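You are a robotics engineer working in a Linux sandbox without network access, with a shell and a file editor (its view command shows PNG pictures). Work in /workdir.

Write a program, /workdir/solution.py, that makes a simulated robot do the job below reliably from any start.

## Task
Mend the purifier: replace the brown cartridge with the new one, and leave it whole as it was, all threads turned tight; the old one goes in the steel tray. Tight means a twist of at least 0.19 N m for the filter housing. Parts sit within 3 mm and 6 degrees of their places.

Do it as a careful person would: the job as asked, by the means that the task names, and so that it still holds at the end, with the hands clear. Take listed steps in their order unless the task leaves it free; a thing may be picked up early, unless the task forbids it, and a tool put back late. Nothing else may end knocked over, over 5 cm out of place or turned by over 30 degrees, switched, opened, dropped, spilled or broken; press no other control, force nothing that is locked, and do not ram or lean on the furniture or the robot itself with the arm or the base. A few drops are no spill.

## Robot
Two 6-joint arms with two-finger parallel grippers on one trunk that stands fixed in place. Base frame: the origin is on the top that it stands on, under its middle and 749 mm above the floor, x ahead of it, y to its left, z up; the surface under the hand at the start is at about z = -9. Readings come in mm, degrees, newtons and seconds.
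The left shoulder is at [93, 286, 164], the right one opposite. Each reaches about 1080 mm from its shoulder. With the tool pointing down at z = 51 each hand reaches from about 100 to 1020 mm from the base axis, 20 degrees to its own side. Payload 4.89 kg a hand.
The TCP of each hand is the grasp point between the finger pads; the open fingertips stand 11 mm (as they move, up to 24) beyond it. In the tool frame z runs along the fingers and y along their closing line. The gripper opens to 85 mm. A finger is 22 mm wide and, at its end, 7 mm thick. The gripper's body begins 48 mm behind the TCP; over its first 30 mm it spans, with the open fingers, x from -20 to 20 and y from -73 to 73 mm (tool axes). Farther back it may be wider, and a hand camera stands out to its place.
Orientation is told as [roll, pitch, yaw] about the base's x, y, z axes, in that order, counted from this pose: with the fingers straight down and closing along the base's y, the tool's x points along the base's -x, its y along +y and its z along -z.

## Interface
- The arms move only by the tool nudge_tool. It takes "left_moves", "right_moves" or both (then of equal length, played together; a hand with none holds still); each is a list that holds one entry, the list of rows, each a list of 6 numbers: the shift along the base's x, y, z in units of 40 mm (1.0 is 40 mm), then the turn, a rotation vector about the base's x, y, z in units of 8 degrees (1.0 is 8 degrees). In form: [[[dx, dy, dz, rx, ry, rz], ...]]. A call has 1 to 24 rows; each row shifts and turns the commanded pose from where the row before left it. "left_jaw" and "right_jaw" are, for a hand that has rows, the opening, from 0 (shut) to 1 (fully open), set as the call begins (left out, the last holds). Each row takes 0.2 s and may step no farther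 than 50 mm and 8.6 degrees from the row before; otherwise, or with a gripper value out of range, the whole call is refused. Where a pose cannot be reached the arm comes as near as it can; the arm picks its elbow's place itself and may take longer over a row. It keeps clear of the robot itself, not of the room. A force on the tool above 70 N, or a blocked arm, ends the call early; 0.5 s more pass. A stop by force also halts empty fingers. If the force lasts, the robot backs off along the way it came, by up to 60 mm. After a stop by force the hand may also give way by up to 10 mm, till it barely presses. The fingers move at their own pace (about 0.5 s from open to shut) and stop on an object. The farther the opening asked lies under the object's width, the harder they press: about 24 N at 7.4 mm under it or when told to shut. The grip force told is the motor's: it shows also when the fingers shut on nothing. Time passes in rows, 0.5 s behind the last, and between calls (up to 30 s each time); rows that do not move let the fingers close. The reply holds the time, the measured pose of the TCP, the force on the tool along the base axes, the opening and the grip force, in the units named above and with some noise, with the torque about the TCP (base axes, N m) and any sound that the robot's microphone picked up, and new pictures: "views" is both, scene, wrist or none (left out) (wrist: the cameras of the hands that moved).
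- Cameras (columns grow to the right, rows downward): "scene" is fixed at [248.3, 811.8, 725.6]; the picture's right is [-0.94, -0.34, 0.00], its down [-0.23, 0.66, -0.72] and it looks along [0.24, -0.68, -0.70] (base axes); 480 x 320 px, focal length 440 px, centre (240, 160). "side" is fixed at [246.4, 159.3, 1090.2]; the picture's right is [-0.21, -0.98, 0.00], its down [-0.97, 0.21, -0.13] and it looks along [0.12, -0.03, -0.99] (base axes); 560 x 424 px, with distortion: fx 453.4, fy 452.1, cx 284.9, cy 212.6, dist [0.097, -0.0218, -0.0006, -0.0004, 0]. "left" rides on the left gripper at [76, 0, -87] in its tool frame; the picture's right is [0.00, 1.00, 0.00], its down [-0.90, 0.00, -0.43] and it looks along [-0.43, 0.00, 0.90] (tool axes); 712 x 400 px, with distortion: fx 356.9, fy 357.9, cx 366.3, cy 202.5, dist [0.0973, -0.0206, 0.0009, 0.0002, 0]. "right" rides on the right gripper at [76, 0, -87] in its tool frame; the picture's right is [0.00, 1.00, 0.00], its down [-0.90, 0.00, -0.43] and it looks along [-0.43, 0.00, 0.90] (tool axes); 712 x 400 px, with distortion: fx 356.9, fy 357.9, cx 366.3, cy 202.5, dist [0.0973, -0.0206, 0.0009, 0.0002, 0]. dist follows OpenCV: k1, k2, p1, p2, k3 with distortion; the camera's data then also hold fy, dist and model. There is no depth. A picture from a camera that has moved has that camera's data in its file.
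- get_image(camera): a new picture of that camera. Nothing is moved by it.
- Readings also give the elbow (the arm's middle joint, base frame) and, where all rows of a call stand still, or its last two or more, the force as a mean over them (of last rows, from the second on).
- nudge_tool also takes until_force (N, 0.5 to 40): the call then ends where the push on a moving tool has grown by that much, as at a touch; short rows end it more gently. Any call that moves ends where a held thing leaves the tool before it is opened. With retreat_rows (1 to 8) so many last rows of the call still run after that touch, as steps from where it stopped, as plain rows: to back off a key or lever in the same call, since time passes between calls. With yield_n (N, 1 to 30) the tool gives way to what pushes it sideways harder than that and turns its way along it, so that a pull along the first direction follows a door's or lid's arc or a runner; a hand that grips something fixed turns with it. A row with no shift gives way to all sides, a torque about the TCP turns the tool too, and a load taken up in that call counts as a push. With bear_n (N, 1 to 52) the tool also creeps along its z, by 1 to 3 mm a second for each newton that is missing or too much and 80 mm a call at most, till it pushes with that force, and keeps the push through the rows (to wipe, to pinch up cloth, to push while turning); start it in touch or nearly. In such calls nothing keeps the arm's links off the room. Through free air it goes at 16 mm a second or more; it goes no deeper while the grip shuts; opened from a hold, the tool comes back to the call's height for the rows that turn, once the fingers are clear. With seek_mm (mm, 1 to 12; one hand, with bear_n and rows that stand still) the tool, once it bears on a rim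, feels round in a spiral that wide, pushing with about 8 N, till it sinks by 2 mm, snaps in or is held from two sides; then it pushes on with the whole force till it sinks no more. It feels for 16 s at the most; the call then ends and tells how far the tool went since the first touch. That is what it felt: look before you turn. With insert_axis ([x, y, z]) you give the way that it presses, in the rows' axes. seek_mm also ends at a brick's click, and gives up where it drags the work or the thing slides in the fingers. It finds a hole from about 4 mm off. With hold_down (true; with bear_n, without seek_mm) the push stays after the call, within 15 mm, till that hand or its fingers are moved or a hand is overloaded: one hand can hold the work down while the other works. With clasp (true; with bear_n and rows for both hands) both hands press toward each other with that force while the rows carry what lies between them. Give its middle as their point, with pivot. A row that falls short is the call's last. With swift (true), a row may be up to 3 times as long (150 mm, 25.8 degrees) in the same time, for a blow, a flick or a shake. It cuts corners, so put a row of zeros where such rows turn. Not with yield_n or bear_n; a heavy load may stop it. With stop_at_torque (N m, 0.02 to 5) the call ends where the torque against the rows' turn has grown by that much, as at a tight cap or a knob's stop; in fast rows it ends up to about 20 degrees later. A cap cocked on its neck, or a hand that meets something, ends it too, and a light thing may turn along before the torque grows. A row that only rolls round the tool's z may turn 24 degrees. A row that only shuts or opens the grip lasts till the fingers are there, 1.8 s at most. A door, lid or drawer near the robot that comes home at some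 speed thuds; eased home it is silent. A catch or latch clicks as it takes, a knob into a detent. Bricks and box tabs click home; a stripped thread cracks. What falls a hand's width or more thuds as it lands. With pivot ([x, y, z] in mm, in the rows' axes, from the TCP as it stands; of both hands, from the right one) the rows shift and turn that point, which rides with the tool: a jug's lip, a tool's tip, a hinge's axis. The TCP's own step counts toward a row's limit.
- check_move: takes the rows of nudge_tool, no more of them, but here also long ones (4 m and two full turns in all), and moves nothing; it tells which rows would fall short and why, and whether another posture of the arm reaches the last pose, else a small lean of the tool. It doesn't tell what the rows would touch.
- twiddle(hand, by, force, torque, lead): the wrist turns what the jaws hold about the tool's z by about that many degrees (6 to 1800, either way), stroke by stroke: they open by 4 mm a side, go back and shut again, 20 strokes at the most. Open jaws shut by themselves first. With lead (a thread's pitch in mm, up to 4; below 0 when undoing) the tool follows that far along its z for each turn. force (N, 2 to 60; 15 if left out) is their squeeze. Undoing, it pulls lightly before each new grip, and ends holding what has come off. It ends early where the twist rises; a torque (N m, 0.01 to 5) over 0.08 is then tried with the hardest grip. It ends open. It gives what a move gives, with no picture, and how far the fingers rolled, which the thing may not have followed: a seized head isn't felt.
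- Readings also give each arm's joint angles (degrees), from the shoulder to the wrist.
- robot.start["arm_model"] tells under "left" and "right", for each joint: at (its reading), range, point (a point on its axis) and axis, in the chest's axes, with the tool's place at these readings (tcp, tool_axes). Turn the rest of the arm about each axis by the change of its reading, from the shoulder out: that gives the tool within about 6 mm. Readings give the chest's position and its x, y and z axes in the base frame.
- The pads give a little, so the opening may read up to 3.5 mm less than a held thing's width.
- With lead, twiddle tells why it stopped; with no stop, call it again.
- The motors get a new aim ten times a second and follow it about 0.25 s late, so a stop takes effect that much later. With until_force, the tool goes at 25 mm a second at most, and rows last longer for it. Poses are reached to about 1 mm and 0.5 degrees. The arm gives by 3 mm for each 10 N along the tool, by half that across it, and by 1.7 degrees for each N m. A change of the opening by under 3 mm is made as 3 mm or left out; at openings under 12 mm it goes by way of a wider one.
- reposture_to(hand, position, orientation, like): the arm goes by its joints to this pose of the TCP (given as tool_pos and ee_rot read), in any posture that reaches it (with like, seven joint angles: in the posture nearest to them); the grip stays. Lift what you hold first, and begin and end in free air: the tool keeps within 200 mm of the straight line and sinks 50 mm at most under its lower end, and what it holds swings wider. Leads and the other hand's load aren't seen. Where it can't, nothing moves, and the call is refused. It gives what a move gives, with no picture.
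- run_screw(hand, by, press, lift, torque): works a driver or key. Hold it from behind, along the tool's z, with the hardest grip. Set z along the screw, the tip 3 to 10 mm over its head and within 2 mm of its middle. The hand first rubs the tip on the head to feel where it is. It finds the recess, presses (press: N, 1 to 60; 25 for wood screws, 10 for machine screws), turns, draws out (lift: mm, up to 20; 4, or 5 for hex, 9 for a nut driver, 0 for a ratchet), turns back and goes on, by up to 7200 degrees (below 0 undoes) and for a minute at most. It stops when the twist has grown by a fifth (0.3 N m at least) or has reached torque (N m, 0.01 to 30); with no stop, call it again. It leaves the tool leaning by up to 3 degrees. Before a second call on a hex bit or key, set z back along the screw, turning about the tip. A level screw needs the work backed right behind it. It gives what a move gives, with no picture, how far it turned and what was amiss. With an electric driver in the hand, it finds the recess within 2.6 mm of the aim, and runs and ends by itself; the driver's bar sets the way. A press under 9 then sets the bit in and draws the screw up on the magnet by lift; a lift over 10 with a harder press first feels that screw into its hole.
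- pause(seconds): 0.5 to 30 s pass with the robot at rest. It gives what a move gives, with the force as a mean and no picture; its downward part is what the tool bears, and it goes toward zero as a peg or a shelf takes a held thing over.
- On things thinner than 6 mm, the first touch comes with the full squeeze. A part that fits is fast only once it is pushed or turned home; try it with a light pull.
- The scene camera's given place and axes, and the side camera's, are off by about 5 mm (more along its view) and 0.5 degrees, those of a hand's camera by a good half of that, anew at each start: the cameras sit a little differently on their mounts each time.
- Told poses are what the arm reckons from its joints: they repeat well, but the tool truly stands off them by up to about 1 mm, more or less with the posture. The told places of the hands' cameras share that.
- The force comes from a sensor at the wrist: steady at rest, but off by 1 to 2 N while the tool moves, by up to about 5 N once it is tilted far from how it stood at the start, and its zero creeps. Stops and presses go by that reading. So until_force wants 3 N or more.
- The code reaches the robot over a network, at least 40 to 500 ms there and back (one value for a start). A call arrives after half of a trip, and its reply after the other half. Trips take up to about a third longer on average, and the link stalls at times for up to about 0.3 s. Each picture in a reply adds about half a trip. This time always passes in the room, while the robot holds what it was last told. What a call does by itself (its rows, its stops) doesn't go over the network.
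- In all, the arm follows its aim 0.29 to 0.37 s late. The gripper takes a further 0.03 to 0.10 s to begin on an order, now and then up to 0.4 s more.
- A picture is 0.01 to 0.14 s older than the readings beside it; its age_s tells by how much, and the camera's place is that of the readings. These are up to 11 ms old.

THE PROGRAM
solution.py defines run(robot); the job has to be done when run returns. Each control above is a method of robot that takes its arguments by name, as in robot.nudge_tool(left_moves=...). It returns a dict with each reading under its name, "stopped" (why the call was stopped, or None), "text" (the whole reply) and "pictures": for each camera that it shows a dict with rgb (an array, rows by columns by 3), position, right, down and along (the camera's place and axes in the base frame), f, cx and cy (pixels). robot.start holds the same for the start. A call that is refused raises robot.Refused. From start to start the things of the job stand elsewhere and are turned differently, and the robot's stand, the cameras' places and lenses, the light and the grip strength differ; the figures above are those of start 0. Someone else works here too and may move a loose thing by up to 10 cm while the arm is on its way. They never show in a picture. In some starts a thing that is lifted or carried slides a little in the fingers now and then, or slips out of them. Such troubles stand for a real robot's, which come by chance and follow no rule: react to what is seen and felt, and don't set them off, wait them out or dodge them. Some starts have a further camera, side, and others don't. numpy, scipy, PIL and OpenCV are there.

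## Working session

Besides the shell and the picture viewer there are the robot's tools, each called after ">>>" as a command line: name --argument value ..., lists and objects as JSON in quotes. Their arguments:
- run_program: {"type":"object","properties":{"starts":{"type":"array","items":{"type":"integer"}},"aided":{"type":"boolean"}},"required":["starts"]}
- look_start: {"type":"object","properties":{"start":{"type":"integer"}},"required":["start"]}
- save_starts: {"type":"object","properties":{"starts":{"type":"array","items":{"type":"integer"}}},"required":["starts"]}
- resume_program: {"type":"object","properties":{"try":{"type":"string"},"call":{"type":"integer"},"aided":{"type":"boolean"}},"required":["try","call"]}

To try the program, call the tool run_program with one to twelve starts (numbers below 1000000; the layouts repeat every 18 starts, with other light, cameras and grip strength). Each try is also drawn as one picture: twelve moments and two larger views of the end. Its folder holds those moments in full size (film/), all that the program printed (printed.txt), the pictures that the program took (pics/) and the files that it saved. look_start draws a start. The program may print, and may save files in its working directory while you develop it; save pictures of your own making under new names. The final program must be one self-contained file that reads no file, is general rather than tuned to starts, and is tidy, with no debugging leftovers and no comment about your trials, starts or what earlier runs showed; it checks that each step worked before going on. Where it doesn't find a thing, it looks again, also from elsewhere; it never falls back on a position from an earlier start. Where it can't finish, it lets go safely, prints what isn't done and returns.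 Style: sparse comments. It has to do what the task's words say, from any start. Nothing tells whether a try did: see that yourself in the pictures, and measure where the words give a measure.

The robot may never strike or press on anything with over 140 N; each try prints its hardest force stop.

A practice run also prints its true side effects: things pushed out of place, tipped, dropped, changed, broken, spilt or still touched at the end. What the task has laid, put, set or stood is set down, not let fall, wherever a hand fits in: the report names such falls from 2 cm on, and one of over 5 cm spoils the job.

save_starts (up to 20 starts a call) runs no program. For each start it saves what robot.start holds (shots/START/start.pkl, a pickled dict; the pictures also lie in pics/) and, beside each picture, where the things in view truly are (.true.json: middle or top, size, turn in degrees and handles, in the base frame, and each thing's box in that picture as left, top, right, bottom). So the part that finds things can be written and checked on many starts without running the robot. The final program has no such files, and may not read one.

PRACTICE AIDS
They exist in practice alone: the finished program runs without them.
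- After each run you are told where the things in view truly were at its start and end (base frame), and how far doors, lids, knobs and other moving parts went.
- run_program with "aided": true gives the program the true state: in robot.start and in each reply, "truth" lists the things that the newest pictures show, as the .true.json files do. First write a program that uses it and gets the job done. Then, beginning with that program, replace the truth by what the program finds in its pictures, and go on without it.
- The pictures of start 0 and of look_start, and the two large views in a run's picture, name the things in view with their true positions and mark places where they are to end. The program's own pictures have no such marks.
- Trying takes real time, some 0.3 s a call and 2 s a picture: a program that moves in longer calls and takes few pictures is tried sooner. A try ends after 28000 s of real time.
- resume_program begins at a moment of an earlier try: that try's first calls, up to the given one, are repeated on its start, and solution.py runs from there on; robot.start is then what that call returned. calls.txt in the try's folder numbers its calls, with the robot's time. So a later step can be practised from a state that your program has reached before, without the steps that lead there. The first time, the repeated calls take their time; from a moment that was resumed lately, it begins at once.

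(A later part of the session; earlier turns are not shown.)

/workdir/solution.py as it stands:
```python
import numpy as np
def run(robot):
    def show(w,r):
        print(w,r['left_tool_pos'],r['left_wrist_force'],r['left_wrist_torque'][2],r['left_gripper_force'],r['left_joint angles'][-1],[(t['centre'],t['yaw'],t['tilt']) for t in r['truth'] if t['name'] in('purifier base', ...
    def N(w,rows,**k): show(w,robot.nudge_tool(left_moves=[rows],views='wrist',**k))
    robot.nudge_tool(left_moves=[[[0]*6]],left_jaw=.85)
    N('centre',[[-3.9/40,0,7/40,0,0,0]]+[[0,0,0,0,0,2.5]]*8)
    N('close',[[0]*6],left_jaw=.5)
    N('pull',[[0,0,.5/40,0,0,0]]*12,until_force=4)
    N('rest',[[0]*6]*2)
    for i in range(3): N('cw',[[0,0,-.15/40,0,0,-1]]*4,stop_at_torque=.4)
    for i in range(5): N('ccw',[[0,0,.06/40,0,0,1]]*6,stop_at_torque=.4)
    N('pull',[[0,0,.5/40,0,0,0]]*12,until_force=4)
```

```bash
cd /workdir && cat build.sh && wc -l src/*.py dev/*.py && cat src/70_job.py
```

```text
#!/bin/bash
cd /workdir; cat src/*.py > solution.py; [ "$1" = final ] || cat dev/spy.py >> solution.py; python3 -m py_compile solution.py && wc -l solution.py
    80 src/10_geometry.py
   144 src/20_things.py
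    97 src/30_arm.py
   252 src/40_vision.py
   212 src/50_rig.py
   138 src/60_eyes.py
   428 src/70_job.py
    45 dev/base.py
    38 dev/collect.py
    17 dev/mont.py
    16 dev/news.py
     5 dev/offline.py
    59 dev/spy.py
     3 dev/sub.py
    26 dev/t_b.py
    23 dev/t_c.py
    16 dev/t_chk.py
    21 dev/t_col.py
    12 dev/t_f.py
    16 dev/t_f2.py
     9 dev/t_f3.py
    10 dev/t_f4.py
    49 dev/t_fake.py
    24 dev/t_g.py
     9 dev/t_h.py
    30 dev/t_mc.py
    15 dev/t_o.py
    17 dev/t_p.py
    38 dev/t_plan.py
    17 dev/t_plan2.py
    19 dev/t_s.py
    54 dev/t_tmp.py
    50 dev/truth_eyes.py
    90 dev/vis.py
    10 dev/why.py
  2089 total


# ---------------------------------------------------------------- handling the pieces

SPARE = 18.0
LEAD, STROKES, TIGHT = 2.5, 20, 0.30
FEELING = np.r_[np.zeros((1, 3)), 1.1 * circle(6), 2.2 * circle(10)]


def turns(name):
    return range(0, 360, 180 if name == "bar" else 30)


def top_grip(name, yaw, lean):
    return tool(PIECES[name].grip * UP, yaw, lean)


def leaning_grips(thing):
    """Grips across a lying piece, each with its cost and with the piece's pose, top towards the hand."""
    height = {"housing": CAP_HEIGHT, "cage": CAGE_HEIGHT}.get(thing.name, CARTRIDGE_HEIGHT)
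    poses = [thing.pose]
    if thing.name in CARTRIDGES:
        poses.append(thing.pose * Pose(height * UP, turn([180, 0, 0])))
    for pose, share, lean, side, swing in product(poses, (0.65, 0.9), (60, 45, 30, 15), (0, 1), (0, -12, 12)):
        point, axis = pose(share * height * UP), pose.R[:, 2]
        grip = tool(point, heading(axis) + 180 * side, lean * (1 - 2 * side))
        grip = Pose(point, turn(axis * swing) @ grip.R).back(finger_reach(PIECES[thing.name].width) - 9)
        yield 20 * share + abs(lean - 45) / 10 + abs(swing), pose, grip


class Worker:
    def __init__(self, robot):
        self.rig = Rig(robot)
        self.eyes, self.things = Eyes(self.rig), self.rig.things
        self.reserved = np.zeros((0, 4))
        self.ways = list(product((0, -25, 25), self.rig.hands))

    def room(self, hand, name, load=None, spare=SPARE, **options):
        ignore = [*filter(self.rig.seated, PIECES)] if self.rig.seated(name) else self.rig.nested(name)
        return Room(hand, PIECES[name].width + spare, ignore, load, **options)

    def clear(self, hand):
        if length(hand.aim.p - hand.rest.p) > 5:
            hand.go(hand.rest, OPEN)

    def withdraw(self):
        for hand in self.rig.hands:
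            self.clear(hand)

    def grasp(self, hand, name, grip, watch=None, spare=SPARE, shy=SHY):
        watched = self.things[watch or name]
        relative = watched.pose.inverse() * grip
        hand.go(grip.back(HOVER), PIECES[name].width + spare, shy)
        self.eyes.confirm(hand, watched.name, 12)
        hand.move((watched.pose * relative).back(HOVER))
        hand.engaged = True
        if hand.touch(watched.pose * relative, 5, force=6):
            hand.failed.append(hand.aim)
            self.eyes.lose(watched.name, "cannot be reached: the fingers met something")
        if not watch:
            self.eyes.confirm(hand, name, 4)
            hand.move(watched.pose * relative)
        self.close(hand, name)

    def close(self, hand, name):
        hand.jaw(PIECES[name].width - 14)
        self.check_grip(hand, name)

    def check_grip(self, hand, name):
        if abs(hand.opening - PIECES[name].width) > 4:
            hand.load = {}
            self.eyes.lose(name, "is not in the fingers")

    def release(self, hand):
        hand.load = {}
        hand.jaw(hand.opening + SPARE)
        hand.move(hand.aim.back(HOVER), 20)
        hand.engaged = False

    def lift(self, hand, name, shift):
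        hand.load = {thing.name: hand.pose.inverse() * thing.pose for thing in self.rig.group(name)[0]}
        low = hand.aim
        if hand.touch(low + shift, 5, force=10):
            self.check_grip(hand, name)
            hand.touch(low, 5, force=10)
            hand.load = {}
            raise Trouble(f"the {name} does not come free")
        hand.engaged = False
        self.check_grip(hand, name)

    def fetch(self, name, ways=None):
        """Takes a piece by its top and lifts it, in the first of the ways that has room; gives the hand."""
        if hand := self.rig.holder(name):
            self.clear(hand.other)
            return hand
        self.stand_up(name)
        for lean, hand in ways or self.ways:
            grips = [self.things[name].pose * top_grip(name, yaw, lean) for yaw in turns(name)]
            for _, grip in self.room(hand, name).ranked(grips)[:1]:
                self.clear(hand.other)
                self.grasp(hand, name, grip)
                if name == "housing" and self.rig.seated(name):
                    self.unscrew(hand)
                self.lift(hand, name, (PIECES[name].entry + 20) * UP)
                return hand
        self.eyes.lose(name, "leaves no room for a hand")

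    def spots(self, name):
        """Free places on the table from which the left hand can take a piece again, the handiest first."""
        left, grid, nested = self.rig.left, self.eyes.bare, self.rig.nested(name)
        obstacles = Obstacles([thing for thing in self.things.values() if thing.name not in nested])
        gaps = np.min([obstacles.gaps(np.c_[grid + z * UP, np.zeros(len(grid))]) for z in (10, 120)], axis=0)
        for spheres in (self.reserved, POLE):
            away = length(grid[:, None] + 100 * UP - spheres[:, :3]) - spheres[:, 3]
            gaps = np.minimum(gaps, away.min(axis=1, initial=1e3))
        for hand in self.rig.hands:
            gaps = np.minimum(gaps, length((grid - hand.arm.root * hand.arm.mirror)[:, :2]) - 200)
        chosen = []
        for i in np.argsort(0.15 * length(grid - self.things["purifier"].pose.p) - np.minimum(gaps, 80)):
            if gaps[i] > 55 and all(length(grid[i] - spot) > 45 for spot in chosen):
                chosen.append(grid[i])
                grips = [tool(grid[i] + PIECES[name].grip * UP, yaw) for yaw in (0, 90, 180, 270)]
                if self.room(left, name).ranked(grips):
                    yield grid[i]

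    def parking(self, hand, name, offset, origin, suits=None):
        room, group = self.room(hand, name, {name: offset}), self.rig.group(name)[0]
        foot = min(group[0].pose.inverse()(thing.pose.p)[2] for thing in group)
        for place in islice(filter(suits, (Pose(spot - foot * UP) for spot in self.spots(name))), 25):
            goals = [level(place.p, yaw) * offset.inverse() for yaw in range(0, 360, 30)]
            for merit, goal in room.ranked(goals)[:3]:
                if merit > 8 and room.route(origin, goal + 50 * UP):
                    return goal * offset
        return None

    def set_down(self, hand, name, place, ground=None):
        """Stands a held piece at a place on the table, or in the thing named as its ground."""
        hand.go(place * hand.load[name].inverse() + (70 if ground else 50) * UP)
        self.check_grip(hand, name)
        view = self.eyes.held(hand, name)
        if ground:
            self.eyes.confirm(hand, ground, 8, view)
        goal = place * hand.load[name].inverse()
        hand.move(goal + (hand.aim.p - goal.p) * UP)
        if hand.touch(goal + 8 * UP, 5) or not hand.touch(goal + -12 * UP, 1):
            self.check_grip(hand, name)
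            self.reserved = np.r_[self.reserved, [np.r_[place(100 * UP), 0]]]
            raise Trouble(f"the {name} did not meet the ground where it should")
        self.check_grip(hand, name)
        self.release(hand)
        put(self.rig.group(name)[0], place)
        self.eyes.confirm(hand, name, 12)

    def park(self, hand, name, suits=None):
        place = self.parking(hand, name, hand.load[name], hand.aim, suits)
        if place is None:
            raise Trouble(f"there is no free place for the {name}")
        self.set_down(hand, name, place)

    def stand_up(self, name):
        """Takes a lying piece with the hand leaning towards its top, and sets it on its foot."""
        thing, tight, options = self.things[name], {"spare": 9, "shy": 0}, []
        if thing.pose.tilt() < 20:
            return
        rooms = {hand: self.room(hand, name, **tight) for hand in self.rig.hands}
        for hand, (cost, pose, grip) in product(rooms, leaning_grips(thing)):
            options += [(min(merit, 25) - cost + 10 * (hand is self.rig.left), hand, grip, pose)
                        for merit, _ in rooms[hand].ranked([grip])]
        self.withdraw()
        for hand in rooms:
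            hand.jaw(PIECES[name].width + tight["spare"])
        for _, hand, grip, pose in sorted(options, key=first, reverse=True):
            shift = 25 * UP - 50 * grip.R[:, 2]
            if hand.reaches(grip, rooms[hand]):
                if place := self.parking(hand, name, grip.inverse() * pose, grip + shift):
                    put(self.rig.group(name)[0], pose)
                    self.grasp(hand, name, grip, **tight)
                    self.lift(hand, name, shift)
                    return self.set_down(hand, name, place)
        self.eyes.lose(name, "lies where no hand can stand it up")

    def insert(self, name):
        """Brings a piece down on its seat and keeps hold of it."""
        hand, piece = self.fetch(name), PIECES[name]
        room = Room(hand, piece.width + SPARE, PIECES)
        goals = [self.rig.seat(name) * level((0, 0, 0), yaw) * hand.load[name].inverse() for yaw in turns(name)]
        options = room.ranked(goals[:1] * (name in ("bar", "cage"))) or room.ranked(goals)
        if not options:
            self.park(hand, name)
            raise Trouble(f"there is no room to put the {name} in with this grip")
        twist = self.rig.seat(name).inverse() * options[0][1] * hand.load[name]
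        hand.go(options[0][1] + (piece.entry + 25) * UP)
        for shift in FEELING:
            self.check_grip(hand, name)
            self.eyes.confirm(hand, "purifier", 4, self.eyes.held(hand, name))
            goal = self.rig.seat(name) * twist * hand.load[name].inverse() + shift
            hand.move(goal + (hand.aim.p - goal.p) * UP)
            met = hand.touch(goal + -6 * UP, 2)
            self.check_grip(hand, name)
            height = hand.pose.p[2] - goal.p[2]
            if met and height < piece.slack:
                put(self.rig.group(name)[0], self.rig.seat(name) * twist + (name == "housing") * height * UP)
                hand.load, hand.engaged = {}, True
                return hand
            hand.move(hand.aim + 5 * UP)
        hand.move(goal + (piece.entry + 25) * UP, 10)
        self.park(hand, name)
        raise Trouble(f"the {name} does not go onto its seat")

    def swing(self, hand, way):
        """How far the upright tool can roll, anticlockwise for a way of 1."""
        room, angle = Room(hand, PIECES["housing"].width + 12, PIECES), 0
        while (way * hand.joints[5] + angle < 155
               and room.gap(hand.aim * level((0, 0, 0), -way * (angle + 10))) > 1):
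            angle += 10
        return way * angle

    def regrip(self, hand, way):
        """Takes a fresh, upright hold of the housing, with the wrist wound back."""
        hand.jaw(PIECES["housing"].width + 12)
        hand.aim = hand.pose
        hand.move(tool(self.things["housing"].pose(PIECES["housing"].grip * UP), heading(-hand.aim.R[:, 0])))
        hand.roll(self.swing(hand, -way))
        self.close(hand, "housing")

    def stroke(self, hand, way, step, torque):
        """Turns the housing along its thread; gives the angle, and whether the torque ended it."""
        angle, before = self.swing(hand, way), hand.joints[5]
        free = hand.roll(angle, step, LEAD * angle / 360, stop_at_torque=torque)
        angle = hand.joints[5] - before
        self.things["housing"].pose += LEAD * angle / 360 * UP
        return abs(angle), not free

    def unscrew(self, hand):
        for _ in range(STROKES):
            self.regrip(hand, 1)
            self.stroke(hand, 1, 23, 1.2)
            low = hand.aim
            caught = hand.touch(low + 5 * UP, 0.6)
            hand.move(low, 2)
            if not caught:
                return
        raise Trouble("the housing does not come off its thread")

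    def tighten(self, hand):
        turned = 0.0
        for _ in range(STROKES):
            self.regrip(hand, -1)
            angle, stopped = self.stroke(hand, -1, 10, 0.12)
            turned += angle
            while stopped and hand.joints[5] > -170:
                hand.roll(-3)
                twist = hand.twist()
                if twist > TIGHT and hand.twist() > TIGHT:
                    if turned < 540:
                        raise Trouble("the housing binds before it is down")
                    return
                stopped = twist > 0.08
        raise Trouble("the housing does not get tight")


# ---------------------------------------------------------------- the job

class Job(Worker):
    def pulls(self, cage, holder, hold):
        """The other hand's grips on the stopper while the cage is held, with their merits, the best first."""
        body, found = holder.body(hold, PIECES["cage"].width), []
        room = self.room(holder.other, "stopper", other=body, shy=0)
        for yaw in (180, 150, 210, 30, 330):
            pull = top_grip("stopper", heading(hold.R[:, 2]) + yaw, 0) + cage(CAGE_HEIGHT * UP)
            if min(room.gap(pull), room.gap(pull.back(HOVER))) > 6:
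                found.append((min(bead_gap(placed(pull, room.gripper), room.other_arm) - 17, 40), pull, room))
        return sorted(found, key=first, reverse=True)

    def side_hold(self, cage):
        """The best hand and its pose to hold the cage from the side, if there is room for that."""
        holds = [tool(cage(55 * UP), yaw, pitch).back(4) for yaw, pitch in product(range(0, 360, 5), (-55, -65))]
        options = [(min(merit, pull[0]) + 30 * abs(hold.R[2, 2]), hand, hold) for hand in self.rig.hands
                   for merit, hold in self.room(hand, "cage").ranked(holds) for pull in self.pulls(cage, hand, hold)]
        return max(options, key=first, default=())[1:]

    def prepare(self):
        """Keeps the room for holding the cage free of parked things."""
        if plan := self.side_hold(self.things["cage"].pose):
            hand, hold = plan
            self.reserved = np.vstack([hand.body(hold.back(distance), OPEN) for distance in (0, HOVER)])

    def take_off(self, name):
        if self.rig.seated(name) or self.rig.holder(name) or "old" in self.rig.nested(name):
            self.park(self.fetch(name), name)

    def draw_stopper(self):
        cage = self.things["cage"]
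        if self.rig.holder("cage") or cage.pose.tilt() > 20 or not self.side_hold(cage.pose):
            self.park(self.fetch("cage"), "cage", self.side_hold)
        if not (plan := self.side_hold(cage.pose)):
            raise Trouble("there is no room to hold the cage")
        holder, hold = plan
        puller = holder.other
        self.clear(puller)
        self.grasp(holder, "cage", hold, watch="cage")
        puller.jaw(PIECES["stopper"].width + SPARE)
        pulls = self.pulls(cage.pose, holder, holder.aim)
        pull = next((pull for _, pull, room in pulls if puller.reaches(pull, room)), None)
        if pull is None:
            holder.failed.append(hold)
            raise Trouble("the hands are in each other's way")
        self.grasp(puller, "stopper", pull, watch="cage", shy=0)
        low = puller.aim
        if not puller.move(low + 22 * UP, 2) or puller.opening < PIECES["stopper"].width - 4:
            raise Trouble("the stopper did not come out")
        puller.touch(low + 7.5 * UP, 1, force=3)
        self.things["stopper"].pose = cage.pose + (CAGE_HEIGHT + 4.8) * UP
        self.release(puller)
        self.clear(puller)
        self.release(holder)
        self.reserved = np.zeros((0, 4))

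    def tray_place(self, hand, grip):
        """The merit of the best place in the tray for the brown cartridge with this grip, and that place."""
        room, found = Room(hand, PIECES["old"].width + SPARE, ["old", "tray"]), []
        for x, y in product((0, -32, 32), (0, -22, 22)):
            spot = self.things["tray"].pose((x, y, TRAY_FLOOR))
            goals = [level(spot, yaw) * grip for yaw in turns("old")]
            found += [(merit - np.hypot(x, y) / 6, goal * grip.inverse()) for merit, goal in room.ranked(goals)]
        return max(found, key=first, default=(-99, None))

    def discard(self):
        if np.all(np.abs(self.things["tray"].pose.inverse()(self.things["old"].centre)) < (62, 52, 50)):
            if not self.rig.holder("old"):
                return
        merits = {(lean, hand): self.tray_place(hand, top_grip("old", 0, lean))[0] for lean, hand in self.ways}
        hand = self.fetch("old", sorted(merits, key=lambda way: -min(merits[way], 10)))
        _, place = self.tray_place(hand, hand.load["old"].inverse())
        if place is None:
            self.park(hand, "old")
            raise Trouble(f"the {hand.name} hand has no room at the tray")
        self.set_down(hand, "old", place, "tray")

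    def put_on(self, name):
        if not self.rig.seated(name):
            hand = self.insert(name)
            self.release(hand)
            self.eyes.confirm(hand, name, 3)

    def press_stopper(self):
        top = self.things["cage"].pose((CAGE_HEIGHT + 13 + finger_reach(0)) * UP)
        for hand in self.rig.hands:
            for _, home in Room(hand, 0, PIECES).ranked([tool(top, yaw) for yaw in turns("stopper")])[:1]:
                self.clear(hand.other)
                hand.go(home + 30 * UP, 0)
                hand.move(home + 11 * UP)
                hand.touch(home + -8 * UP, 0.6)
                for force in (25, 33, 40):
                    hand.touch(home + -20 * UP, 1, force=force)
                    height = hand.pose.p[2] - home.p[2]
                    if height < 2:
                        break
                hand.move(home + 50 * UP)
                if abs(height) > 2.5:
                    raise Trouble("the stopper does not go home")
                self.things["stopper"].pose = self.rig.seat("stopper")
                return
        raise Trouble("no hand has room at the stopper")

    def close_housing(self):
        hand = self.insert("housing")
        self.tighten(hand)
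        self.things["housing"].pose = self.rig.seat("housing")
        self.release(hand)
        self.eyes.confirm(hand, "housing", 3)

    def steps(self):
        return [("find the things", self.prepare),
                ("stand the new cartridge up", self.stand_up, "new"),
                ("take the locking bar off", self.take_off, "bar"),
                ("unscrew the housing", self.take_off, "housing"),
                ("draw the stopper", self.draw_stopper),
                ("take the cage off", self.take_off, "cage"),
                ("put the brown cartridge in the tray", self.discard),
                ("put the new cartridge in", self.put_on, "new"),
                ("put the cage back", self.put_on, "cage"),
                ("press the stopper home", self.press_stopper),
                ("screw the housing tight", self.close_housing),
                ("put the locking bar back", self.put_on, "bar"),
                ("take the hands away", self.withdraw)]

    def back_off(self):
        """Lets go of whatever is not being carried, the upper hand first."""
        for hand in sorted(self.rig.hands, key=lambda hand: -hand.aim.p[2]):
            if hand.engaged and not hand.load:
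                self.release(hand)
                self.clear(hand)
            for name in list(hand.load)[:1]:
                with suppress(Trouble):
                    self.check_grip(hand, name)

    def attempt(self, what, step, *arguments):
        for _ in range(5):
            try:
                self.back_off()
                if self.eyes.lost:
                    self.eyes.survey()
                step(*arguments)
                return True
            except (Trouble, self.rig.robot.Refused) as trouble:
                print(f"Trying to {what}: {trouble}")
        return False

    def give_up(self):
        with suppress(Trouble, self.rig.robot.Refused):
            self.back_off()
            for hand in self.rig.hands:
                for name in list(hand.load)[:1]:
                    self.park(hand, name)
            self.withdraw()


def run(robot):
    job = Job(robot)
    steps = job.steps()
    while steps and job.attempt(*steps[0]):
        del steps[0]
    if steps:
        job.give_up()
        print("Not done: " + ", ".join(map(first, steps)))
    else:
        print("The cartridge is replaced and the purifier is closed.")
```

```bash
cd /workdir && cat src/10_geometry.py src/20_things.py src/30_arm.py
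```

```text
"""Replace the brown cartridge of the purifier. Units: mm, degrees, N, N m."""
from collections import namedtuple
from contextlib import suppress
from copy import copy
from functools import cached_property
from itertools import cycle, islice, product
from operator import itemgetter

import cv2
import numpy as np
from scipy.spatial.transform import Rotation

UP = np.array([0.0, 0.0, 1.0])
DOWN = np.diag([-1.0, 1.0, -1.0])
first = itemgetter(0)


class Trouble(Exception):
    """A step did not work out."""


# ---------------------------------------------------------------- geometry

def turn(vector):
    return Rotation.from_rotvec(vector, degrees=True).as_matrix()


def turn_of(matrix):
    return Rotation.from_matrix(matrix).as_rotvec(degrees=True)


def length(vector):
    return np.linalg.norm(vector, axis=-1)


def heading(vector):
    return np.degrees(np.arctan2(vector[1], vector[0]))


def wrap(angle):
    return (angle + 180) % 360 - 180


class Pose:
    def __init__(self, p=(0, 0, 0), R=np.eye(3)):
        self.p, self.R = np.array(p, float), np.array(R, float)

    def __call__(self, points):
        return np.asarray(points, float) @ self.R.T + self.p

    def __mul__(self, other):
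        return Pose(self(other.p), self.R @ other.R)

    def __add__(self, shift):
        return Pose(self.p + shift, self.R)

    def inverse(self):
        return Pose(-self.R.T @ self.p, self.R.T)

    def back(self, distance):
        return self + -distance * self.R[:, 2]

    def tilt(self):
        return np.degrees(np.arccos(np.clip(self.R[2, 2], -1, 1)))


def level(p, yaw=0.0):
    return Pose(p, turn(yaw * UP))


def tool(p, yaw=0.0, pitch=0.0):
    """A negative pitch points the fingers towards yaw, with the camera below them."""
    return Pose(p, turn(yaw * UP) @ turn([0, pitch, 0]) @ DOWN)


def line(a, b, step=45.0):
    spin = turn_of(b.R @ a.R.T)
    n = int(max(1, np.ceil(length(b.p - a.p) / step), np.ceil(length(spin) / 8)))
    return [Pose(a.p + (b.p - a.p) * t, turn(spin * t) @ a.R) for t in np.arange(1, n + 1) / n]



# ---------------------------------------------------------------- the things

def circle(n):
    angle = (np.arange(n) + 0.5) * 2 * np.pi / n
    return np.c_[np.cos(angle), np.sin(angle), np.zeros(n)]


FACES = np.r_[circle(16) @ turn([0, 0, 11.25]), [UP, -UP]]


class Part:
    """An upright prism with rounded corners; a single half width makes it a cylinder.

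    Its edges are those that show in a picture: the low rim, the high rim and the sides.
    """

    def __init__(self, half, low, high, edges="", colour=None, corner=None, at=(0, 0), solid=True):
        self.edges, self.colour, self.solid = edges, colour, solid
        self.half = np.r_[np.broadcast_to(half, 2), (high - low) / 2]
        self.corner = self.half[0] if corner is None else corner
        self.centre = np.r_[at, (high + low) / 2]
        self.rim = np.sign(circle(96)) * (self.half - self.corner) + self.corner * circle(96) + np.r_[at, 0]
        self.corners = np.r_[self.rim + low * UP, self.rim + high * UP]

        closed = np.r_[self.rim, self.rim[:1]]
        way = np.r_[0, np.cumsum(length(np.diff(closed, axis=0)))]
        spacing = max(2.5, way[-1] / 110)
        ring = np.transpose([np.interp(np.arange(0, way[-1] - 1, spacing), way, axis) for axis in closed.T])
        along = np.roll(ring, -1, axis=0) - np.roll(ring, 1, axis=0)
        self.rims = [np.c_[ring + z * UP, along] for key, z in (("l", low), ("h", high)) if key in edges]
        self.heights = np.arange(low + spacing / 2, high, spacing)[:, None] * UP
        face = (ring[::2] - self.centre) * [0.75, 0.75, 0] + np.r_[at, 0]
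        self.skin = np.vstack([face + low * UP, face + high * UP] + [ring[::4] + z for z in self.heights[1::4]])

    def marks(self, eye):
        """Points on its edges as seen from the eye, each with the edge's direction."""
        if "s" not in self.edges or np.all(np.abs(eye - self.centre)[:2] < self.half[:2]):
            return self.rims
        bearing = wrap(heading((self.rim - eye).T) - heading(self.centre - eye))
        return self.rims + [np.c_[self.rim[i] + self.heights, self.heights * 0 + UP]
                            for i in (bearing.argmin(), bearing.argmax())]


SPAN, TRAY_FLOOR = 95.0, 3.0
SOCKET_Z, HOUSING_Z, CAGE_Z, STOPPER_Z, BAR_Z = 43.4, 31.7, 48.3, 129.4, 148.0
CARTRIDGE_HEIGHT, CAGE_HEIGHT, CAP_HEIGHT = 83.2, 81.0, 114.7


def housing_parts(x=0.0, z=0.0):
    return [Part(27.7, z + 1.5, z + 11, "ls", at=(x, 0)),
            Part(27.3, z + 11, z + 95, "s", at=(x, 0), solid=False),
            Part(27.6, z + 95, z + CAP_HEIGHT, "lhs", "blue", at=(x, 0)),
            Part(9.6, z + CAP_HEIGHT, z + 129, "s", at=(x, 0)),
            Part(6.6, z + 129, z + 133, "h", at=(x, 0))]


def cartridge_parts(colour):
    return [Part(18.7, 0, CARTRIDGE_HEIGHT, "lhs", colour), Part(7.2, 0, CARTRIDGE_HEIGHT, "lh")]


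SHAPES = {
    "purifier": [Part((130, 55), 0, 28.5, "h", "white", corner=3, at=(75, 0)),
                 Part(24, 30, SOCKET_Z, "l"),
                 Part((12, 42), 30, 186, corner=12, at=(178, -28), solid=False),
                 Part(23, SOCKET_Z, STOPPER_Z, at=(SPAN, 0)), *housing_parts(SPAN, HOUSING_Z)],
    "housing": housing_parts(),
    "bar": [Part((64.5, 15.1), 0, 8, "lh", "white", corner=0.5), Part((21.6, 6.8), 8, 30, "h", corner=3),
            Part(10.4, 0, 8, "lh", at=(SPAN / 2, 0)), Part(10.4, 0, 8, "lh", at=(-SPAN / 2, 0))],
    "cage": [Part(23, 0, 5, "l", solid=False), Part(22.5, 5, 34, solid=False),
             Part(23, 34, 68, "l", solid=False), Part(23, 68, CAGE_HEIGHT, "lhs", "green")],
    "stopper": [Part(15, 0, 3, "lh", "orange"), Part(7.5, 3, 13, "hs", "orange")],
    "old": cartridge_parts("brown"),
    "new": cartridge_parts("white"),
    "stand": [Part(44.6, 2, 11.2, "lh", "blue", corner=3), Part(6, 12, 26)],
    "tray": [Part((75, 65), 0, 40, "h", corner=14, solid=False), Part((65, 55), 0, 4, "", "white", corner=10)],
    "leaflet": [Part((210, 152), -3, 0, "h", "white", corner=0.5, at=(0, 152)),
                Part((205, 75), -120, -3, corner=0.5, at=(0, 80)), Part((205, 40), -55, -3, corner=0.5, at=(0, 195))],
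    "fingers": [Part((10, 4.1), -24, 9.6, "hs", corner=0.3, at=(-0.3, y)) for y in (-46.7, 46.7)],
}

# Of each piece: its width in the fingers, the height of the TCP over its foot, its place on the purifier,
# how far it slides on, and how high it may rest there.
Piece = namedtuple("Piece", "width grip seat entry slack")
PIECES = {
    "bar": Piece(14, 36, (SPAN / 2, 0, BAR_Z), 17, 4),
    "housing": Piece(56, 112, (0, 0, HOUSING_Z), 111, 11),
    "cage": Piece(46, 79, (0, 0, CAGE_Z), 78, 4),
    "stopper": Piece(15, 29, (0, 0, STOPPER_Z), 11, 8),
    "old": Piece(38, 76, (0, 0, SOCKET_Z), 14, 4),
    "new": Piece(38, 76, (0, 0, SOCKET_Z), 14, 4),
}
CARTRIDGES = ("old", "new")


class Thing:
    def __init__(self, name, pose):
        self.name, self.pose, self.parts = name, pose, SHAPES[name]
        corners = np.vstack([part.corners[::12] for part in self.parts])
        self.middle = (corners.min(axis=0) + corners.max(axis=0)) / 2
        self.radius = length(corners - self.middle).max()
        self.beads = np.r_[np.c_[corners, np.full(len(corners), 2.0)],
                           [np.r_[part.centre, part.half.min()] for part in self.parts]]
        self.hulls = np.array([(part.corners @ FACES.T).max(axis=0) - 0.7 for part in self.parts if part.solid])

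    @property
    def centre(self):
        return self.pose(self.middle)

    def marks(self, eye):
        eye = self.pose.inverse()(eye)
        marks = np.vstack([edge for part in self.parts for edge in part.marks(eye)])
        return np.c_[self.pose(marks[:, :3]), marks[:, 3:] @ self.pose.R.T]

    def hides(self, points, eye):
        inverse = self.pose.inverse()
        start = inverse(points) @ FACES.T
        slope = (inverse(eye) @ FACES.T - start + 1e-9)[:, None]
        cut = (self.hulls - start[:, None]) / slope
        return np.any(np.where(slope < 0, cut, 0).max(axis=2) < np.where(slope > 0, cut, 1).min(axis=2), axis=1)


def put(group, pose):
    """Brings the first thing of a group to a pose, and the rest along with it."""
    change = pose * group[0].pose.inverse()
    for thing in group[1:]:
        thing.pose = change * thing.pose
    group[0].pose = pose


class Obstacles:
    def __init__(self, things):
        pairs = [(thing.pose, part) for thing in things for part in thing.parts]
        self.centre = np.array([pose(part.centre) for pose, part in pairs]).reshape(-1, 1, 3)
        self.axes = np.array([pose.R for pose, _ in pairs]).reshape(-1, 3, 3)
        self.half = np.array([part.half for _, part in pairs]).reshape(-1, 1, 3)
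        self.corner = np.array([part.corner for _, part in pairs]).reshape(-1, 1)

    def gaps(self, spheres):
        d = np.abs((spheres[:, :3] - self.centre) @ self.axes) - self.half
        flat = length(np.maximum(d[..., :2] + self.corner[..., None], 0)) - self.corner
        distance = np.hypot(np.maximum(flat, 0), np.maximum(d[..., 2], 0))
        return distance.min(axis=0, initial=1e3) - spheres[:, 3]

# ---------------------------------------------------------------- the arms

def finger_reach(opening):
    """How far the fingertips stand beyond the TCP."""
    return np.sqrt(57.15 ** 2 - (opening / 2 - 5.4) ** 2) - 32.8


def beads(a, b, radius):
    t = np.linspace(0, 1, int(length(np.subtract(b, a)) / radius * 1.5) + 2)[:, None]
    return np.c_[np.multiply(a, 1 - t) + np.multiply(b, t), np.full(len(t), radius)]


def hand_beads(opening):
    tip, y = finger_reach(opening), opening / 2
    side = np.array([[6, y + 3, tip - 5, 5.5], [-6, y + 3, tip - 5, 5.5], [0, y + 5, tip - 20, 12],
                     [0, y + 12, tip - 40, 17], [0, y / 2 + 31, -56, 22], [0, 26, -82, 27],
                     [80, 8, -97, 28]])
    middle = np.array([[0, 0, -76, 30], [52, 0, -108, 20], [0, 0, -115, 42], [0, 0, -150, 45],
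                       [0, 0, -195, 45]])
    return np.r_[side, side * [1, -1, 1, 1], middle]


def placed(pose, spheres):
    return np.c_[pose(spheres[:, :3]), spheres[:, 3]]


def bead_gap(a, b):
    return (length(a[:, None, :3] - b[:, :3]) - a[:, None, 3] - b[:, 3]).min()


class Arm:
    """Kinematics of one arm; the right one is the mirror image of the left."""
    UPPER, FORE, OFFSET, WRIST, TOOL = 425.0, 392.0, 134.0, 100.0, 242.0

    def __init__(self, name, start):
        model = start["arm_model"][name]
        self.mirror = np.array([1, 1 if name == "left" else -1, 1])
        self.root = (np.add(model["point"][0], start["chest position"])) * self.mirror
        self.limits = np.delete(np.array(model["range"]), 2, axis=0) + [4, -4]
        self.limits[2], self.limits[4] = (22, 158), (22, 143)

    def mirrored(self, pose):
        return Pose(pose.p * self.mirror, pose.R * np.outer(self.mirror, self.mirror))

    def chain(self, joints):
        q = np.radians(joints)
        a = np.array([np.cos(q[0]), -np.sin(q[0]), 0])
        n = np.array([-a[1], a[0], 0])
        slope = q[1] + q[2] - q[3]
        elbow = self.root + self.UPPER * (np.sin(q[1]) * a + np.cos(q[1]) * UP)
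        wrist = elbow + self.FORE * (np.sin(q[1] + q[2]) * a + np.cos(q[1] + q[2]) * UP)
        u = np.cos(slope) * a - np.sin(slope) * UP
        w = -np.sin(slope) * a - np.cos(slope) * UP
        z = np.sin(q[4]) * w - np.cos(q[4]) * n
        v = np.sin(q[4]) * n + np.cos(q[4]) * w
        x, y = -np.cos(q[5]) * u - np.sin(q[5]) * v, np.cos(q[5]) * v - np.sin(q[5]) * u
        flange = wrist - self.OFFSET * n + self.WRIST * u
        return n, u, elbow, wrist, flange, Pose(flange + self.TOOL * z, np.c_[x, y, z])

    def pose(self, joints):
        return self.mirrored(self.chain(joints)[-1])

    def joints(self, pose):
        pose = self.mirrored(pose)
        x, y, z = pose.R.T
        flange = pose.p - self.TOOL * z - self.root
        if length(flange[:2]) < self.OFFSET + 25:
            return None
        swing = np.arctan2(flange[1], flange[0]) + np.arcsin(self.OFFSET / length(flange[:2]))
        a = np.array([np.cos(swing), np.sin(swing), 0])
        bend = np.arccos(np.clip(z[0] * a[1] - z[1] * a[0], -1, 1))
        slope = np.arctan2(-z @ a, -z[2])
        u = np.cos(slope) * a - np.sin(slope) * UP
        wrist = flange - self.WRIST * u
        cosine = ((wrist @ a) ** 2 + wrist[2] ** 2 - self.UPPER ** 2 - self.FORE ** 2) / (
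            2 * self.UPPER * self.FORE)
        if abs(cosine) > 0.97:
            return None
        elbow = np.arccos(cosine)
        lift = np.arctan2(wrist @ a, wrist[2]) - np.arctan2(
            self.FORE * np.sin(elbow), self.UPPER + self.FORE * cosine)
        q = np.degrees([-swing, lift, elbow, lift + elbow - slope, bend, np.arctan2(-y @ u, -x @ u)])
        return q if np.all((q > self.limits[:, 0]) & (q < self.limits[:, 1])) else None

    def links(self, joints):
        """Spheres round the foot, round the upper arm, and round the forearm and wrist."""
        n, u, elbow, wrist, flange, pose = self.chain(joints)
        root = self.root
        foot = np.r_[beads(root - 150 * UP, root - 90 * UP, 76), beads(root - 50 * UP, root + 15 * UP, 62)]
        inner = np.r_[beads(root - 40 * n, root - 158 * n, 60), beads(root - 138 * n, elbow - 138 * n, 52)]
        outer = np.r_[beads(elbow - 150 * n, elbow - 20 * n, 60),
                      beads(elbow - 7 * n, wrist - 7 * n, 42),
                      beads(wrist + 13 * n, wrist - 134 * n, 42),
                      beads(flange - 120 * u, flange - 20 * pose.R[:, 2], 42)]
        return [spheres * np.r_[self.mirror, 1] for spheres in (foot, inner, outer)]
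```

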